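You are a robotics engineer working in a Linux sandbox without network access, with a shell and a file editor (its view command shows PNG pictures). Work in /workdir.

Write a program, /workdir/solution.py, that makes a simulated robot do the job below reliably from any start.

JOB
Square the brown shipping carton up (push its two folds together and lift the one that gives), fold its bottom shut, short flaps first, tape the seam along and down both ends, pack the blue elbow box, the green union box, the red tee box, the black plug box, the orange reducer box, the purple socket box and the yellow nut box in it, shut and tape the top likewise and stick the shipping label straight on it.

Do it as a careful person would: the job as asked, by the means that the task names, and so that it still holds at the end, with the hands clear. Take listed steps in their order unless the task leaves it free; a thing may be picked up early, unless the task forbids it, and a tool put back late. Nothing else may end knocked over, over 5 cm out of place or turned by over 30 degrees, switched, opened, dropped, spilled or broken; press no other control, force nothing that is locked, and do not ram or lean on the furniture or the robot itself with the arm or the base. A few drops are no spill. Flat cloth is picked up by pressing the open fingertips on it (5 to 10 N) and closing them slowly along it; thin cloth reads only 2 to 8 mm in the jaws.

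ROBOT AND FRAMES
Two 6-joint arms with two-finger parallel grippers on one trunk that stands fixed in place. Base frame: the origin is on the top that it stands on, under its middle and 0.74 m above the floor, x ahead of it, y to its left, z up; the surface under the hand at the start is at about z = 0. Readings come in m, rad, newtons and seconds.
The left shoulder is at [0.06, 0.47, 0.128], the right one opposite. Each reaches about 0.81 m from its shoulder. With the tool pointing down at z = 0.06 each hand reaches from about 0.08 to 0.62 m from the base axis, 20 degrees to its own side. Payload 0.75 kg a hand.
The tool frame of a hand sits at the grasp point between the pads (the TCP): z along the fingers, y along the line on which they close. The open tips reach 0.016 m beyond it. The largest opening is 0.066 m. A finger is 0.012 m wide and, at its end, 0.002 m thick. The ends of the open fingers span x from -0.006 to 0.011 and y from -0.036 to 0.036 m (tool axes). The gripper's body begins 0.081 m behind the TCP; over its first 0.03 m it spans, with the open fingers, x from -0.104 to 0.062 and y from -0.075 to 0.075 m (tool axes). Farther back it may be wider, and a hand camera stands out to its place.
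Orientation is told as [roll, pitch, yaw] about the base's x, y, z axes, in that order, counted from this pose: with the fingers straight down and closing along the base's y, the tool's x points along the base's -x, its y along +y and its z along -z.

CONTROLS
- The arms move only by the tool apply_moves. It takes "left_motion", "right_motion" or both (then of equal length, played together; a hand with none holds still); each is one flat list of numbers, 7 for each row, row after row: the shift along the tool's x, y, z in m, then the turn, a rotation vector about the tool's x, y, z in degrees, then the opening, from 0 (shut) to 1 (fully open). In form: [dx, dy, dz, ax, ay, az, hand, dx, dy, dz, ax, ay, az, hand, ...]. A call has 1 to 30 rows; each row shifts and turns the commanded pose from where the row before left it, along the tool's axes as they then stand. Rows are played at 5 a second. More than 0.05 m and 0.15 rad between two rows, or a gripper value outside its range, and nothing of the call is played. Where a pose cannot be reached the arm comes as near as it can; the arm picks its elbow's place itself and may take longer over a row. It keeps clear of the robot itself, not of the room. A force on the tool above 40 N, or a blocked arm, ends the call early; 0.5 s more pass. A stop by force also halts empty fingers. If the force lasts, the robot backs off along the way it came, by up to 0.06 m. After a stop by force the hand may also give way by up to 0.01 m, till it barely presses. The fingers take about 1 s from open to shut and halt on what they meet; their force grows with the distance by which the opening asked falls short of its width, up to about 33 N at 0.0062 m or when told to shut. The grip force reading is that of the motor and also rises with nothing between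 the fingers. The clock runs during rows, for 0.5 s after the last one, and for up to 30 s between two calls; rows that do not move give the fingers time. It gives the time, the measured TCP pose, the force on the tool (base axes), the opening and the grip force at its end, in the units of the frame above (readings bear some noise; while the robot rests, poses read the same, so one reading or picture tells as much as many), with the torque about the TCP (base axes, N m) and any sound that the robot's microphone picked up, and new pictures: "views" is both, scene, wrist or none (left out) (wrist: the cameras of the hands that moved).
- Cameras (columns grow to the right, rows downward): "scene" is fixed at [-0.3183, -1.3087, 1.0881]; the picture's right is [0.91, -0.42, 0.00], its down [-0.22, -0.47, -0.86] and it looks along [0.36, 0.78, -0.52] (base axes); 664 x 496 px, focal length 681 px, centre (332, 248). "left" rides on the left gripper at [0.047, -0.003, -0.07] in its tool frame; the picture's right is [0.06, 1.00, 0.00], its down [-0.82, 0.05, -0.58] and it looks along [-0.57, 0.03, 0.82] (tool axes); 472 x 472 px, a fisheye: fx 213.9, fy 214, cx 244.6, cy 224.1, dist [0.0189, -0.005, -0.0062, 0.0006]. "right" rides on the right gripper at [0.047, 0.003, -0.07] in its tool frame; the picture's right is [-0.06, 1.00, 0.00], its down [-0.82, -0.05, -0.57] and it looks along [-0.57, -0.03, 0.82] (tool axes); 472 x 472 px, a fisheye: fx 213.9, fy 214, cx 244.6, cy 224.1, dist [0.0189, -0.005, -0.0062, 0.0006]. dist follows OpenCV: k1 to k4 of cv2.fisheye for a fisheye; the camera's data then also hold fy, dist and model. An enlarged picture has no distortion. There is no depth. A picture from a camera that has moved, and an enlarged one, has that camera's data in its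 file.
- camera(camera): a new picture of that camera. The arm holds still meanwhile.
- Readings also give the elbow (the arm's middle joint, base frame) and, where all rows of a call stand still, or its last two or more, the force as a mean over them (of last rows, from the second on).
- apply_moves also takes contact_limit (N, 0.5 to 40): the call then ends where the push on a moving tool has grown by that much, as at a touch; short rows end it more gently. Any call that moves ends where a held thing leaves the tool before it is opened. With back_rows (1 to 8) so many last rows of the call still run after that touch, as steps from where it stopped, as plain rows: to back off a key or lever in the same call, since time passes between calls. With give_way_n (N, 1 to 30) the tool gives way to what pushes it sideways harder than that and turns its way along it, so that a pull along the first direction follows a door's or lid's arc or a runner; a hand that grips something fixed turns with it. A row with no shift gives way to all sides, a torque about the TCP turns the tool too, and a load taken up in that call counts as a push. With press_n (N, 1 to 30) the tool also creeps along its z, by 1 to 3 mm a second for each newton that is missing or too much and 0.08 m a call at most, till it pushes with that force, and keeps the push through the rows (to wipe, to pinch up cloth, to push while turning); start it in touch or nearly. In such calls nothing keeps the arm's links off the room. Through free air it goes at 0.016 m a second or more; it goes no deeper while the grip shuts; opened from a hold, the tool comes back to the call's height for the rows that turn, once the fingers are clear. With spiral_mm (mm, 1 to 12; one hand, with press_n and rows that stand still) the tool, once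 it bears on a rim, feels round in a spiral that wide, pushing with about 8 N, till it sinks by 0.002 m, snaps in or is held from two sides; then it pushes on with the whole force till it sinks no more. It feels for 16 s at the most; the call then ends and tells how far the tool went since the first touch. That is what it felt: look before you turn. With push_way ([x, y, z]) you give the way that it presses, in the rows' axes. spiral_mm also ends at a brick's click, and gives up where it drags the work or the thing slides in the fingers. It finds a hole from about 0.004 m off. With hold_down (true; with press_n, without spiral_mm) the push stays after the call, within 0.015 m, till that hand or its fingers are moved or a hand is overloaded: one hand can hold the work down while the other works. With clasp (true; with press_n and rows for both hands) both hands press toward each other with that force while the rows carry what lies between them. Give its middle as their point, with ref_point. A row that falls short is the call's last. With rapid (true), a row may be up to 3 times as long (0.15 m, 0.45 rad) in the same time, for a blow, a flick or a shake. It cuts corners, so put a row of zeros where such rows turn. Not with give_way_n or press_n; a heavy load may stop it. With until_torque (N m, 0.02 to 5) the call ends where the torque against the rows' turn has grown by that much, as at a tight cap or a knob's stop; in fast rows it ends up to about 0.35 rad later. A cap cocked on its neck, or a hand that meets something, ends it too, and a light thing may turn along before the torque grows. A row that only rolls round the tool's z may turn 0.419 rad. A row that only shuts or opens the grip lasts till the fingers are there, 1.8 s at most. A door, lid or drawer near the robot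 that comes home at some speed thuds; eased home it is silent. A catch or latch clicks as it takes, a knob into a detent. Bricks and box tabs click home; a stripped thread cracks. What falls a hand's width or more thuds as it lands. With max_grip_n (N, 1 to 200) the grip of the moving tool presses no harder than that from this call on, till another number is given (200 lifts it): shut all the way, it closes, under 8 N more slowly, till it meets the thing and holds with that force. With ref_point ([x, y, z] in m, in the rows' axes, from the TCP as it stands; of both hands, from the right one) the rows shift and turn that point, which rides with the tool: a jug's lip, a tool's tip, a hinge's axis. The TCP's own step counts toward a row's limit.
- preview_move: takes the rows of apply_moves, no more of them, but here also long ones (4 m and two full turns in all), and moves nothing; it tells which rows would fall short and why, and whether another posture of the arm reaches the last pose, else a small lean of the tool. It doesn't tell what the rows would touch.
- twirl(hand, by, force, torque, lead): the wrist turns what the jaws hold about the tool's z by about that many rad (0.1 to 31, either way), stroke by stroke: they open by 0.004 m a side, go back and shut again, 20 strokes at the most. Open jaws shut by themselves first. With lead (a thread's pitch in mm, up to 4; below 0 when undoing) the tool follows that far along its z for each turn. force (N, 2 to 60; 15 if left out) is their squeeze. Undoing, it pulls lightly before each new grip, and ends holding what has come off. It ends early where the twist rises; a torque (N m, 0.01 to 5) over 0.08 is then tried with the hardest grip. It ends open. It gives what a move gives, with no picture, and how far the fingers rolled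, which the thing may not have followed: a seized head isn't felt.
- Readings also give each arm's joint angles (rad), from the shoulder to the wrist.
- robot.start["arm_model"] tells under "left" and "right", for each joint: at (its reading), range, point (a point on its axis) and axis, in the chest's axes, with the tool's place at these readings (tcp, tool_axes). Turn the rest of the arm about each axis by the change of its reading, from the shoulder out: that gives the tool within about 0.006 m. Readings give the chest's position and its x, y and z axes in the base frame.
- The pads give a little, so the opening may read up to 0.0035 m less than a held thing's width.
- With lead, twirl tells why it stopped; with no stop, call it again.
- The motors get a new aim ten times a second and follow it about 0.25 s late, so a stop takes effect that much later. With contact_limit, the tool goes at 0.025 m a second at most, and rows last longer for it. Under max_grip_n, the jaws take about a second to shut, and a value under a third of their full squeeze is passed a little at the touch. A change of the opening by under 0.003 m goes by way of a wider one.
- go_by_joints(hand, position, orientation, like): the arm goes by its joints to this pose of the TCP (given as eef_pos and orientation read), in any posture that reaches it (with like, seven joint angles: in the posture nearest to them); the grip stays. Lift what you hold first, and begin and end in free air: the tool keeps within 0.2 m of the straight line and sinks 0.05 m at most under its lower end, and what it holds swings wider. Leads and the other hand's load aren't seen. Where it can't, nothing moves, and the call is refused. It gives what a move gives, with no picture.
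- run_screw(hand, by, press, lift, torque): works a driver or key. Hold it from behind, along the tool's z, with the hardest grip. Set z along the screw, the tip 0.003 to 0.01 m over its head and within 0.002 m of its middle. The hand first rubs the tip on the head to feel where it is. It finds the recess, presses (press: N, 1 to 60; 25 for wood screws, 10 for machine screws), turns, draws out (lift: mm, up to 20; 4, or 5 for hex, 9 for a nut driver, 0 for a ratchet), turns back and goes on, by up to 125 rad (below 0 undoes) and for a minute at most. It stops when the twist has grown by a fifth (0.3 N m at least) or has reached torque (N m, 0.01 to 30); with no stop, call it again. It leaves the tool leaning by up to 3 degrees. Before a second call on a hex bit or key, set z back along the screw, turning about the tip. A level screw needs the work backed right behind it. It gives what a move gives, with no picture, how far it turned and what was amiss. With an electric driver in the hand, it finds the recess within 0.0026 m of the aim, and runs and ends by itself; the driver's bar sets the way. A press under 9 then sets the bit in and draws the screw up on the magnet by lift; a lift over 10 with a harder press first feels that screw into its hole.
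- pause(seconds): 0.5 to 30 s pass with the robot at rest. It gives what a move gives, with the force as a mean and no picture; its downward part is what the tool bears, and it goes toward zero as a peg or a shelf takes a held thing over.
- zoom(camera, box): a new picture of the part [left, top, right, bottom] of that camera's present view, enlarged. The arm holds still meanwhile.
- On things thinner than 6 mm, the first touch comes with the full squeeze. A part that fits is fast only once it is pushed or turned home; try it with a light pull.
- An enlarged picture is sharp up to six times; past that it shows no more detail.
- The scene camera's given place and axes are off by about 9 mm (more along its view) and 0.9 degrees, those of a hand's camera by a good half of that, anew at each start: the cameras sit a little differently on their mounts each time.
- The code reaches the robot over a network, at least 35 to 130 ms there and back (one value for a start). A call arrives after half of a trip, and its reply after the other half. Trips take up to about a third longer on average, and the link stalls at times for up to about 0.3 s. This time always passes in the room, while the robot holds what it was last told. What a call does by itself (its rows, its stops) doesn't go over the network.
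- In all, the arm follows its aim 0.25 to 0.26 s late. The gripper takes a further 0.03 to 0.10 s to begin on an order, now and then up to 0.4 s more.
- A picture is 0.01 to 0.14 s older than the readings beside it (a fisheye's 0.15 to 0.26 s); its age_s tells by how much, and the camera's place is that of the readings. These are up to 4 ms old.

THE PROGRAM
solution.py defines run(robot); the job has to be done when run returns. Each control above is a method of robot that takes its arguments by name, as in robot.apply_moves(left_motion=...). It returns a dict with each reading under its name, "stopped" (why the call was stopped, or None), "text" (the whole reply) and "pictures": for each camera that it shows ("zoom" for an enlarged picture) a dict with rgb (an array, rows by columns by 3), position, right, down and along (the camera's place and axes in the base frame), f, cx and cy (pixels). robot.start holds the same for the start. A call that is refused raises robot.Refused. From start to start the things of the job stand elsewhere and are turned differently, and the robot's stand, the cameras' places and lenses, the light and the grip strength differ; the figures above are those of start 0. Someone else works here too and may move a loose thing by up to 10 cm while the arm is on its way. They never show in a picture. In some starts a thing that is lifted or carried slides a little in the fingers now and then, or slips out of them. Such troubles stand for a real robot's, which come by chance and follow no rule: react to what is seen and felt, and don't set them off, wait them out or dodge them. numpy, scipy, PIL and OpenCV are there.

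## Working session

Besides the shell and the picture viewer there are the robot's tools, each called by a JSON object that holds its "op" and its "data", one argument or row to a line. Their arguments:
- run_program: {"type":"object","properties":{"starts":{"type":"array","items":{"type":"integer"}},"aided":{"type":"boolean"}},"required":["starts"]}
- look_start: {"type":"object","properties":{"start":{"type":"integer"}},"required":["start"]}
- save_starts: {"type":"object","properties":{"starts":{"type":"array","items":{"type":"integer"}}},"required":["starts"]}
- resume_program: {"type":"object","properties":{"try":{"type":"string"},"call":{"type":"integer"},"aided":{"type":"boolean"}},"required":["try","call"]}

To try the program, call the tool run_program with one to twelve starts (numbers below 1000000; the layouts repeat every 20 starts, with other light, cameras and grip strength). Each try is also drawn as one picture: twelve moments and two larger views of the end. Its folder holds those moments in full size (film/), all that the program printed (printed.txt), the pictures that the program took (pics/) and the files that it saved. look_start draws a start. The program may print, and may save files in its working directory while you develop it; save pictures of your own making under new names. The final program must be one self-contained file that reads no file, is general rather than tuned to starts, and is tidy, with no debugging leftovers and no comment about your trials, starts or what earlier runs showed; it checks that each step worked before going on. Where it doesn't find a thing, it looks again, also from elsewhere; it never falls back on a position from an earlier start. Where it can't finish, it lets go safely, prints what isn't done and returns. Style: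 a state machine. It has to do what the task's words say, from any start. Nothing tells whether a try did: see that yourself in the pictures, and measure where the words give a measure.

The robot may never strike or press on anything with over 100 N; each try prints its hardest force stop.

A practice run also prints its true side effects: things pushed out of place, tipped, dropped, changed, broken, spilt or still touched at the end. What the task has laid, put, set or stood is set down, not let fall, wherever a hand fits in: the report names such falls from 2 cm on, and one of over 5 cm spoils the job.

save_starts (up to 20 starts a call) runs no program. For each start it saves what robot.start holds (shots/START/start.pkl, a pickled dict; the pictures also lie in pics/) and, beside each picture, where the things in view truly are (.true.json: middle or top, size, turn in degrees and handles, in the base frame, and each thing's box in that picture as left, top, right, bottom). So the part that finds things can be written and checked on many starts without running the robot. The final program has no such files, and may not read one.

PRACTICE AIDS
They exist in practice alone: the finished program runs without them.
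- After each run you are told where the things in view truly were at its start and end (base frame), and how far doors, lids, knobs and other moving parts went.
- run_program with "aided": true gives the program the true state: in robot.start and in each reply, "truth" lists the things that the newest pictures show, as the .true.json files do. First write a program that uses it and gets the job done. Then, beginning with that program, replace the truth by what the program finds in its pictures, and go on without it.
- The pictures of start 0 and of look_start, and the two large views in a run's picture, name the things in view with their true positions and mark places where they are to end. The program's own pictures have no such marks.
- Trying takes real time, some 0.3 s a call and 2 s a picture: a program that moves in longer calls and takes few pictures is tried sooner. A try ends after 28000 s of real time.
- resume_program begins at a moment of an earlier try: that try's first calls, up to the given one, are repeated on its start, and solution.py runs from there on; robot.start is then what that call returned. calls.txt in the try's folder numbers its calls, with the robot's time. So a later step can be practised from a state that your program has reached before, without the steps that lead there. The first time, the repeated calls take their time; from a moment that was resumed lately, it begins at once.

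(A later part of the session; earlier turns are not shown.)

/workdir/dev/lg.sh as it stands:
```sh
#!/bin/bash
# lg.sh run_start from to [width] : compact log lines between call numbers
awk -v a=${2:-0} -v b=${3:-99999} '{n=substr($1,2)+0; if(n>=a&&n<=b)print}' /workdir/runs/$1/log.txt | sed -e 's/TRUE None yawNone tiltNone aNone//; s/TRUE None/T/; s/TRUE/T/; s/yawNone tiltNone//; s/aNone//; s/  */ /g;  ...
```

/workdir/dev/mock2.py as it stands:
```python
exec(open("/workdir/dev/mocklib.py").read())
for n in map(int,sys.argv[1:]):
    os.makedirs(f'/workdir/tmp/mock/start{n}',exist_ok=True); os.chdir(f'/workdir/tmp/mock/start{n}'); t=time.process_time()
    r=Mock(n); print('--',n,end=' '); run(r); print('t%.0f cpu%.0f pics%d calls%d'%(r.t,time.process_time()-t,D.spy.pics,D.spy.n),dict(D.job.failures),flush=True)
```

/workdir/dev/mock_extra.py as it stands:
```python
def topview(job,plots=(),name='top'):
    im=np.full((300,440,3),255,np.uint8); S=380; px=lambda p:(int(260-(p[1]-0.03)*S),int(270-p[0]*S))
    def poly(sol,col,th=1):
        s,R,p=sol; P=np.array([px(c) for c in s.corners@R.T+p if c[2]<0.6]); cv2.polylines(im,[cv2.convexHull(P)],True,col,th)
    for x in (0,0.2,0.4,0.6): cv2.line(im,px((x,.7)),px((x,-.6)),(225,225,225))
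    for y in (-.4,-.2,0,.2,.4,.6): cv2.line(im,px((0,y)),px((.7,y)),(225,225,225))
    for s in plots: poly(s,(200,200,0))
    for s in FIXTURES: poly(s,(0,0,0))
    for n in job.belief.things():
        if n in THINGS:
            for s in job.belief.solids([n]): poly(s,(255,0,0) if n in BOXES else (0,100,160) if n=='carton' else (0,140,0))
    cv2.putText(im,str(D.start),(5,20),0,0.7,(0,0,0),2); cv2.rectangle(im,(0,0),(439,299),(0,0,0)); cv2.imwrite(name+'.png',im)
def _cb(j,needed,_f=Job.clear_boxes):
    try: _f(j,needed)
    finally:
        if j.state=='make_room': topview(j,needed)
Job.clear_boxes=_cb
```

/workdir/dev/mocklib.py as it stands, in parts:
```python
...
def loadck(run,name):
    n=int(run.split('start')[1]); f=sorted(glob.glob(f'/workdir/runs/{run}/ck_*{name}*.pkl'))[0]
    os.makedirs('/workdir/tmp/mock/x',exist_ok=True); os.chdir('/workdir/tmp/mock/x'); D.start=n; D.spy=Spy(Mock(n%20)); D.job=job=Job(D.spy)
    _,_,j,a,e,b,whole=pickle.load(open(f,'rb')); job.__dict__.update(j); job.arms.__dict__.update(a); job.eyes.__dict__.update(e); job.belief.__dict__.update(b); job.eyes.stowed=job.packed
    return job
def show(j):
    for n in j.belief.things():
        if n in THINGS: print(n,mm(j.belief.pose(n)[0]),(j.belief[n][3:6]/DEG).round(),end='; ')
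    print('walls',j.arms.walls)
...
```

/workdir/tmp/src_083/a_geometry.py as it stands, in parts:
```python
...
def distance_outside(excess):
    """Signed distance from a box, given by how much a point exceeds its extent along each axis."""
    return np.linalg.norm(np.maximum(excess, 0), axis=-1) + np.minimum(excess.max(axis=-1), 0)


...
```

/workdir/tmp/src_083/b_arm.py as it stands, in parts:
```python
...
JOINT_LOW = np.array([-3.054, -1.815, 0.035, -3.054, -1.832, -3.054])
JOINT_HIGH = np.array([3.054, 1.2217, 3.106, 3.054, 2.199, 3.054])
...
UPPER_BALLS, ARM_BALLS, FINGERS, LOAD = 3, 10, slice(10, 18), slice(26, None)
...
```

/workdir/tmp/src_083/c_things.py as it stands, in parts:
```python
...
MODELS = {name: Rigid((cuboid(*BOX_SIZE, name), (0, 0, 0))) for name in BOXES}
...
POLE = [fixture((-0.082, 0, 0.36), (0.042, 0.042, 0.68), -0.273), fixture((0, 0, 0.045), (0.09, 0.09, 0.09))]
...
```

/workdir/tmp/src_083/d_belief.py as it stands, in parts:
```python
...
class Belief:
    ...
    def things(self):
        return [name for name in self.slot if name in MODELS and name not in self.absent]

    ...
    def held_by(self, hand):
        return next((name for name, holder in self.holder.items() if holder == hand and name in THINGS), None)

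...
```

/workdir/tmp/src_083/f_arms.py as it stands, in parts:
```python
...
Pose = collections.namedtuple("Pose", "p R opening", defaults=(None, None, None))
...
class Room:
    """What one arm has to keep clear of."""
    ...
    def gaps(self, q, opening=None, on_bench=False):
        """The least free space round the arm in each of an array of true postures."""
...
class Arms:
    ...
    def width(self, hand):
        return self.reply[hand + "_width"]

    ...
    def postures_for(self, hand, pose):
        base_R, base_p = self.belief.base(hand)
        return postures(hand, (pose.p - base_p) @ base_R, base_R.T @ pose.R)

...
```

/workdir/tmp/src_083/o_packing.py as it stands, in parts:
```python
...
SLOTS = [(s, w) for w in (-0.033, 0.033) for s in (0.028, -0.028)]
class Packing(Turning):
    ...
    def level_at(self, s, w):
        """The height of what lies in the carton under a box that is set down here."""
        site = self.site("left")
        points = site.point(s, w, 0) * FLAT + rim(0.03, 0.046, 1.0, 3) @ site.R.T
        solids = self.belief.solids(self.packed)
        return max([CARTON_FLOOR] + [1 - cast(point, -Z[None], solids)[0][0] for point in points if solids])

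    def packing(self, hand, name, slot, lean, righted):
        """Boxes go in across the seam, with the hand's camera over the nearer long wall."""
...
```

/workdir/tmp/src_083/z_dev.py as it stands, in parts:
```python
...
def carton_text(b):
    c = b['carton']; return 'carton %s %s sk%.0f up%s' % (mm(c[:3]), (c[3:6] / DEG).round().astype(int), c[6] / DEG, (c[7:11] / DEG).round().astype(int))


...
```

View /workdir/tmp/m1.png

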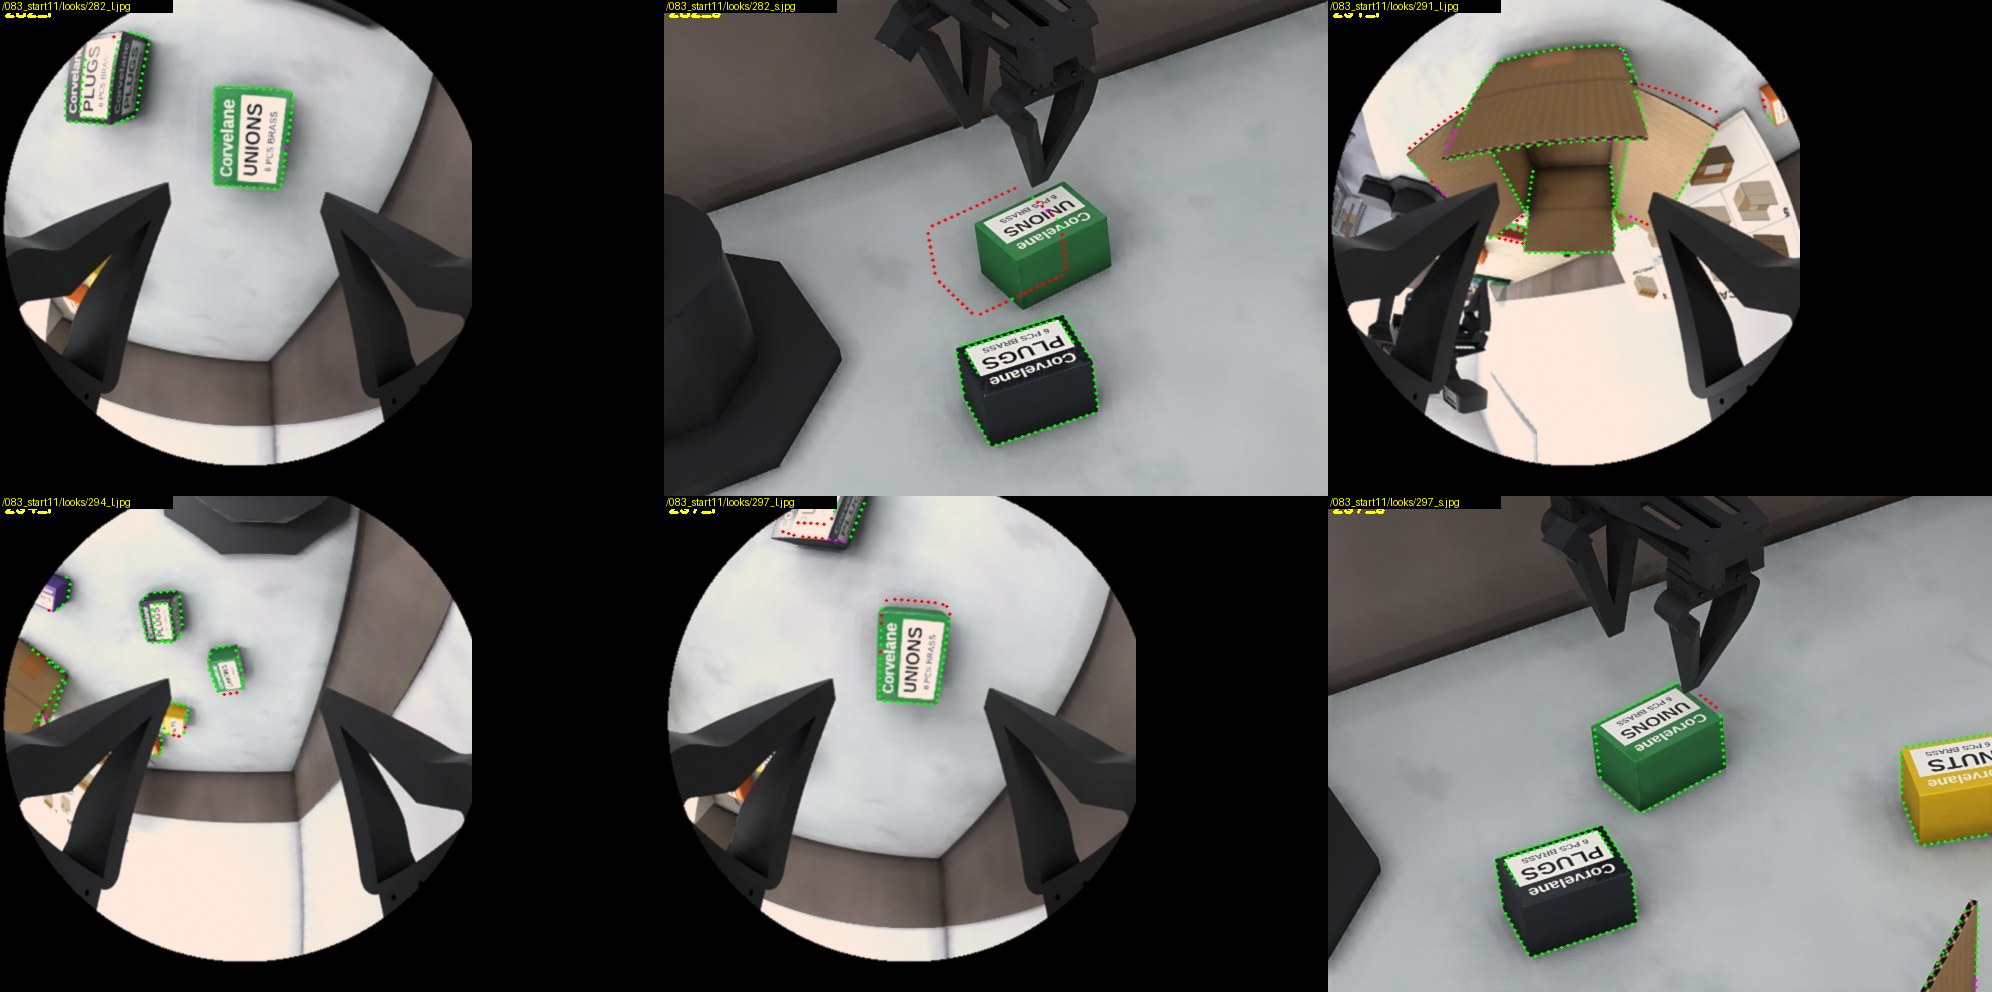

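```bash
cd /workdir; dev/lg.sh 083_start12 345 378 200; echo; dev/lg.sh 083_start15 262 290 200
```

```text
#345 t672 above l[0 2 -3] w42 T [334 2 52] yaw-50.0 tilt90 a88 bB90 fB90 lB90
#346 t673 down l[-1 1 -2] w42 T [334 2 52] yaw-50.0 tilt90 a88 bB90 fB90 lB90 rB90
#347 t674 open l[-2 1 -2] w54 T [334 2 52] yaw-50.0 tilt90 a88 bB90 fB90 lB90 rB90
#348 t677 leave l[0 2 3] w53 T [334 2 52] yaw-50.0 tilt90 a88 bT-50 fT-51
#349 t677 look l 0.1s car 112/121 gun 4/8 blu 17/25 
#349 t677 ===== pack cpu 48 pics 125 real 1117
#349 t677 go l 0.98 [1, 0, 0.07] q[-0.1 0.3 1.6 0. 1.2 -2.2]
#353 t682 look ls 0.2s car 14/23 
#354 t684 down l[-2 4 -3] w66 T yaw-50.0 tilt90 a88 bT-50 fT-51
#356 t687 lift l[-2 5 -4] w42 T yaw-50.0 tilt90 a88 bT-50 fT-51
#357 t687 look l 0.1s red 59/59[,3,1,-1] 
#357 t687 go l 0.21 ['red', (0.028, 0.033), 0, 1] q[-1.1 0.4 1. 0. 1.3 1.3]
#361 t695 look ls 0.3s car 334/341 gun 9/14 red 75/81[,2,1,-1] pur 7/13 
#362 t698 above l[0 2 -4] w42 T [334 2 52] yaw-50.0 tilt90 a88 bB90 fB90 rB90
#363 t699 down l[0 3 -4] w42 T [334 2 52] yaw-50.0 tilt90 a88 bB90 fB90 lB90 rB90
#364 t700 open l[0 4 -7] w54 T [334 2 52] yaw-50.0 tilt90 a88 bB90 fB90 lB90 rB90
#365 t703 leave l[1 2 0] w54 T [334 2 52] yaw-50.0 tilt90 a88 bT-50 fT-51
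#366 t703 look l 0.1s car 109/119 fee 7/13 blu 9/19 gre 12/21 red 15/25 
#366 t703 ===== pack cpu 50 pics 131 real 1163
#366 t703 go l 0.97 [-1, 0, 0.07] q[-0.3 0.4 1.5 0. 1.3 0.2]
#370 t709 look ls 0.2s car 41/57 
#371 t711 down l[-1 5 -4] w66 T yaw-50.0 tilt90 a88 fB90 fT-51
#373 t714 lift l[0 4 -1] w41 T yaw-50.0 tilt90 a88 fT-51
#374 t714 look l 0.1s bla 111/111[,2,1,-1] yel 8/15 
#374 t714 TROUBLE choose:1247 < prepare:1803 < pack_box:2986 < do_pack:3221 :: the left arm has no way to do this
#374 t714 ===== recover cpu 50 pics 134 real 1176
#374 t714 ===== pack cpu 50 pics 134 real 1176
#374 t714 go r 0.98 q[1.1 -0.2 1.8 -0. 1. 0. ]
#378 t718 look rs 0.4s car 295/316 gre 3/8 pur 7/13 
#378 t718 TROUBLE choose:1247 < prepare:1803 < pack_box:2986 < do_pack:3221 :: the left arm has no way to do this
#378 t718 ===== recover cpu 51 pics 136 real 1184
#378 t718 ===== pack cpu 51 pics 136 real 1184
#378 t718 go r 1.00 q[1.1 -0.2 1.8 -0. 1. 0. ]

#265 t588 look ls 0.2s car 25/34 
#266 t590 down l[2 2 -1] w66 T yaw-51.0 tilt90 fB90 fT-49
#268 t593 lift l[1 1 0] w41 T yaw-51.0 tilt90 fB90 fT-49
#269 t593 look l 0.1s blu 65/65[-1,5,0] 
#269 t593 go l 0.32 ['blue', (0.028, -0.033), 5, 1] q[-1.1 0.3 1.2 -0. 1.1 -1.7]
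#272 t598 look ls 0.3s car 301/312 blu 88/88[-1,2,-1] red 8/14 
#273 t600 above l[-1 -1 1] w41 T [326 -12 52] yaw-51.0 tilt90 a87 bB90 bT-49 fB90 rB90
#274 t602 down l[-3 1 -5] w41 T [326 -12 52] yaw-51.0 tilt90 a87 bB90 fB90 lB90 rB90
#275 t603 open l[-2 2 -8] w53 T [326 -12 52] yaw-51.0 tilt90 a87 bB90 fB90 lB90 rB90
#276 t605 leave l[3 -1 0] w53 T [326 -12 52] yaw-51.0 tilt90 a87 bT-49 fT-49
#277 t605 look l 0.1s car 115/120 fee 22/32 
#277 t605 ===== pack cpu 38 pics 100 real 996
#277 t605 go l 0.97 [1, 0, 0.07] q[-0.9 -0.2 2.2 0. 1.1 -2.4]
#281 t611 look ls 1.9s car 80/97 
#282 t615 down l[-2 -1 0] w66 T yaw-51.0 tilt90 a87 fB90 lB90
#284 t618 lift l[-1 0 -1] w41 T yaw-51.0 tilt90 a87 fT-49 lB90
#285 t618 look l 0.1s gre 64/64[-3,3,-1] pur 13/19 
#285 t618 TROUBLE choose:1247 < prepare:1803 < pack_box:2986 < do_pack:3221 :: the left arm has no way to do this
#285 t618 ===== recover cpu 40 pics 103 real 1016
#285 t618 ===== pack cpu 41 pics 103 real 1016
#285 t618 go r 0.98 q[1.1 -0.2 1.9 -0. 1. 0. ]
#289 t623 look rs 0.3s car 245/278 gre 19/19[-3,5,0] 
#289 t623 TROUBLE choose:1247 < prepare:1803 < pack_box:2986 < do_pack:3221 :: the left arm has no way to do this
#289 t623 ===== recover cpu 41 pics 105 real 1024
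#289 t623 ===== pack cpu 41 pics 105 real 1024
#289 t623 go r 1.00 q[1.1 -0.2 1.8 -0. 1. 0. ]
```

```bash
cd /workdir; cat >> dev/mocklib.py <<'E'
def worst(j,h,q,opening,ignore=(),touch=('carton',)):
    room=Room(j.arms,h,ignore,touch,other=False); b=j.belief
    names=['base']*(6+len(POLE))+['keep']*len(j.arms.keep_out)+[(n,i) for n in b.things() if n not in b.holder and n not in ignore for i in range(len(MODELS[n].solids)) if (n,i) not in ignore]
    balls=room.balls(q,opening); c,r=balls[...,:3],balls[...,3]
    g=distance_outside(np.abs(c@room.axes-room.origins).reshape(*r.shape,-1,3)-room.halves)-r[...,None]; g[:,:UPPER_BALLS,:3]=1; g[:,FINGERS,room.touched]=g[:,LOAD,room.touched]=1
    i,k,s=np.unravel_index(g.argmin(),g.shape); return 'pose%d ball%d %s %d'%(i,k,names[s],g.min()*1000)
def why2(j,h,stages,ignore=(),touch=('carton',)):
    a=j.arms; names=[(n,k) for n,ps in stages.items() for k in range(len(ps))]; poses=[p for ps in stages.values() for p in ps]; room=Room(a,h,ignore,touch,other=False); out=[]
    op=np.array([p.opening or 0 for p in poses]); op=np.maximum(op,a.width(h)) if j.belief.held_by(h) else op
    for P in a.postures_for(h,Pose(np.array([p.p for p in poses]),np.array([p.R for p in poses]))):
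        m=np.minimum(P-JOINT_LOW,JOINT_HIGH-P); m[:,2]=np.minimum(m[:,2],P[:,2]-0.3); m=np.column_stack([m,np.abs(P[:,4])-0.06]); i,k=np.unravel_index(m.argmin(),m.shape)
        g=room.gaps(P,op,True); out.append('m%.2f j%d@%s%d step%.1f g%d@%s%d (%s)'%(m.min(),k,*names[i],np.abs(np.diff(P,axis=0)).max(),g.min()*1000,*names[g.argmin()],worst(j,h,P,op,ignore,touch)))
    return ' | '.join(out) or 'out of reach '+str([names[k] for k,p in enumerate(poses) if not a.postures_for(h,p)])
E
cat > tmp/t20.py <<'E'
exec(open("/workdir/dev/mocklib.py").read())
for run,ck,name in (('083_start12','374_recover','black'),('083_start15','285_recover','green')):
    j=loadck(run,ck); show(j); print(j.belief[name],carton_text(j.belief)); print([j.level_at(*s) for s in SLOTS])
    for slot in SLOTS:
      for lean in (0,5,10):
        print(slot,lean,why2(j,'left',j.packing('left',name,slot,lean,1),touch=['carton',*j.packed]))
E
python3 tmp/t20.py | sed 's/np.float64//g'
```

```text
carton [335   2  52] [-50.   0.   0.]; gun [ 332 -409   30] [30.  0.  0.]; feeder [ 333 -235   37] [-88.   0.   0.]; leaflet [501  19   0] [ 3.  0. 30.]; blue [327 -45  25] [-137.    0.    0.]; green [293   0  26] [41.  0.  0.]; red [376   4  26] [-139.    0.    0.]; black [492 344  81] [   0. -180.   -1.]; orange [140 149  18] [-15.   0.   0.]; purple [354 447  18] [-1. -0. -0.]; yellow [602 294  18] [71.  0. -0.]; walls [0.665 0.634]
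[ 0.002  0.     0.01   0.003 -3.15  -0.015] carton [335   2  52] [-50   0   0] sk93 up[-50   0 -51   1]
[(0.043506636498732765), (0.043594769265535516), (0.04410182955577535), 0.008]
(0.028, -0.033) 0 m0.01 j2@above1 step0.7 g8@down0 (pose3 ball19 ('carton', 5) 8) | m-0.07 j3@down0 step0.7 g8@down0 (pose3 ball19 ('carton', 5) 8)
(0.028, -0.033) 5 m0.39 j2@above1 step0.4 g18@down0 (pose3 ball19 ('carton', 5) 18) | m-0.07 j3@above0 step0.4 g18@down0 (pose3 ball19 ('carton', 5) 18)
(0.028, -0.033) 10 m0.49 j1@down0 step0.3 g29@down0 (pose3 ball19 ('carton', 5) 29) | m-0.07 j3@above1 step0.3 g29@down0 (pose3 ball19 ('carton', 5) 29)
(-0.028, -0.033) 0 m0.56 j1@down0 step0.2 g2@down0 (pose3 ball18 ('carton', 7) 2) | m-0.07 j3@above0 step0.2 g2@down0 (pose3 ball18 ('carton', 7) 2)
(-0.028, -0.033) 5 m0.64 j1@down0 step0.2 g-6@down0 (pose3 ball18 ('carton', 7) -6) | m-0.07 j3@above1 step0.2 g-6@down0 (pose3 ball18 ('carton', 7) -6)
(-0.028, -0.033) 10 m0.70 j1@down0 step0.2 g-14@down0 (pose3 ball18 ('carton', 7) -14) | m-0.07 j3@above1 step0.2 g-14@down0 (pose3 ball18 ('carton', 7) -14)
(0.028, 0.033) 0 m0.21 j2@above1 step0.5 g4@down0 (pose3 ball18 ('carton', 5) 4) | m-0.08 j3@down0 step0.5 g4@down0 (pose3 ball18 ('carton', 5) 4)
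(0.028, 0.033) 5 m0.43 j1@down0 step0.3 g14@down0 (pose3 ball18 ('carton', 5) 14) | m-0.07 j3@above1 step0.3 g14@down0 (pose3 ball18 ('carton', 5) 14)
(0.028, 0.033) 10 m0.52 j1@down0 step0.3 g25@down0 (pose3 ball18 ('carton', 5) 25) | m-0.07 j3@above1 step0.3 g25@down0 (pose3 ball18 ('carton', 5) 25)
(-0.028, 0.033) 0 m0.56 j1@down0 step0.2 g0@down0 (pose3 ball22 ('carton', 6) 0) | m-0.08 j3@above1 step0.2 g0@down0 (pose3 ball22 ('carton', 6) 0)
(-0.028, 0.033) 5 m0.63 j1@down0 step0.2 g-2@above1 (pose2 ball19 ('carton', 7) -2) | m-0.07 j3@above1 step0.2 g-2@above1 (pose2 ball19 ('carton', 7) -2)
(-0.028, 0.033) 10 m0.68 j1@down0 step0.2 g-11@above1 (pose2 ball19 ('carton', 7) -11) | m-0.07 j3@above1 step0.2 g-11@above1 (pose2 ball19 ('carton', 7) -11)
carton [323 -11  53] [-52.   0.  -0.]; gun [ 453 -488   30] [20. -0.  0.]; feeder [ 347 -275   37] [-77.   0.   0.]; leaflet [501  -4   0] [-7.  0. 30.]; blue [311 -49  26] [37. -0.  0.]; green [232 252  77] [-180.  180.   -0.]; red [424 278  18] [79. -0.  0.]; black [486 417  18] [271.  -0.   0.]; orange [221 357  18] [110.  -0.  -0.]; purple [228 460  18] [107.  -0.   0.]; yellow [396 375  18] [-10.   0.  -0.]; walls [0.665 0.596]
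[ 0.01  -0.     0.014 -3.149  3.134 -0.008] carton [323 -11  53] [-52   0   0] sk93 up[ 30  -1 -50   2]
[(0.04385526584064148), 0.008, 0.008, 0.008]
(0.028, -0.033) 0 out of reach [('above', 0), ('above', 1), ('leave', 0)]
(0.028, -0.033) 5 m0.34 j2@above1 step0.4 g-1@down0 (pose3 ball20 ('carton', 4) -1) | m-0.08 j3@above0 step6.3 g-1@down0 (pose3 ball20 ('carton', 4) -1)
(0.028, -0.033) 10 m0.49 j1@down0 step0.3 g-1@down0 (pose3 ball18 ('carton', 4) -1) | m-0.08 j3@above0 step6.2 g-1@down0 (pose3 ball18 ('carton', 4) -1)
(-0.028, -0.033) 0 m0.53 j1@down0 step0.2 g-15@down0 (pose3 ball22 ('carton', 4) -15) | m-0.08 j3@above0 step6.3 g-15@down0 (pose3 ball22 ('carton', 4) -15)
(-0.028, -0.033) 5 m0.60 j1@down0 step0.2 g-15@down0 (pose3 ball22 ('carton', 4) -15) | m-0.08 j3@above0 step6.2 g-15@down0 (pose3 ball22 ('carton', 4) -15)
(-0.028, -0.033) 10 m0.67 j1@down0 step0.2 g-16@down0 (pose3 ball22 ('carton', 4) -16) | m-0.08 j3@above0 step6.2 g-16@down0 (pose3 ball22 ('carton', 4) -16)
(0.028, 0.033) 0 m0.25 j2@above0 step0.5 g-23@down0 (pose3 ball24 ('carton', 4) -23) | m-0.08 j3@above0 step6.3 g-23@down0 (pose3 ball24 ('carton', 4) -23)
(0.028, 0.033) 5 m0.43 j1@down0 step0.3 g-23@down0 (pose3 ball24 ('carton', 4) -23) | m-0.09 j3@above0 step6.2 g-23@down0 (pose3 ball24 ('carton', 4) -23)
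(0.028, 0.033) 10 m0.51 j1@down0 step0.3 g-23@down0 (pose3 ball24 ('carton', 4) -23) | m-0.09 j3@above0 step6.3 g-23@down0 (pose3 ball24 ('carton', 4) -23)
(-0.028, 0.033) 0 m0.58 j1@down0 step0.2 g-23@down0 (pose3 ball24 ('carton', 4) -23) | m-0.08 j3@above0 step6.3 g-23@down0 (pose3 ball24 ('carton', 4) -23)
(-0.028, 0.033) 5 m0.64 j1@down0 step0.2 g-23@down0 (pose3 ball24 ('carton', 4) -23) | m-0.09 j3@above0 step6.2 g-23@down0 (pose3 ball24 ('carton', 4) -23)
(-0.028, 0.033) 10 m0.70 j1@down0 step0.2 g-23@down0 (pose3 ball24 ('carton', 4) -23) | m-0.09 j3@above1 step6.3 g-23@down0 (pose3 ball24 ('carton', 4) -23)
```

```bash
cd /workdir; wc -l src/*.py; ls tries 2>/dev/null | tail -5; ls
```

```text
   114 src/a_geometry.py
   117 src/b_arm.py
   188 src/c_things.py
   170 src/d_belief.py
   404 src/e_view.py
   422 src/f_arms.py
   233 src/g_eyes.py
   187 src/h_handwork.py
    83 src/i_survey.py
   224 src/j_boxes.py
   241 src/k_squaring.py
   212 src/l_flaps.py
   207 src/m_tape.py
   135 src/n_turning.py
    61 src/o_packing.py
   118 src/p_label.py
   208 src/y_job.py
   197 src/z_dev.py
  3521 total
__pycache__
build.sh
dev
mk.sh
pics
runs
shots
solution.py
src
start0
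tmp
```

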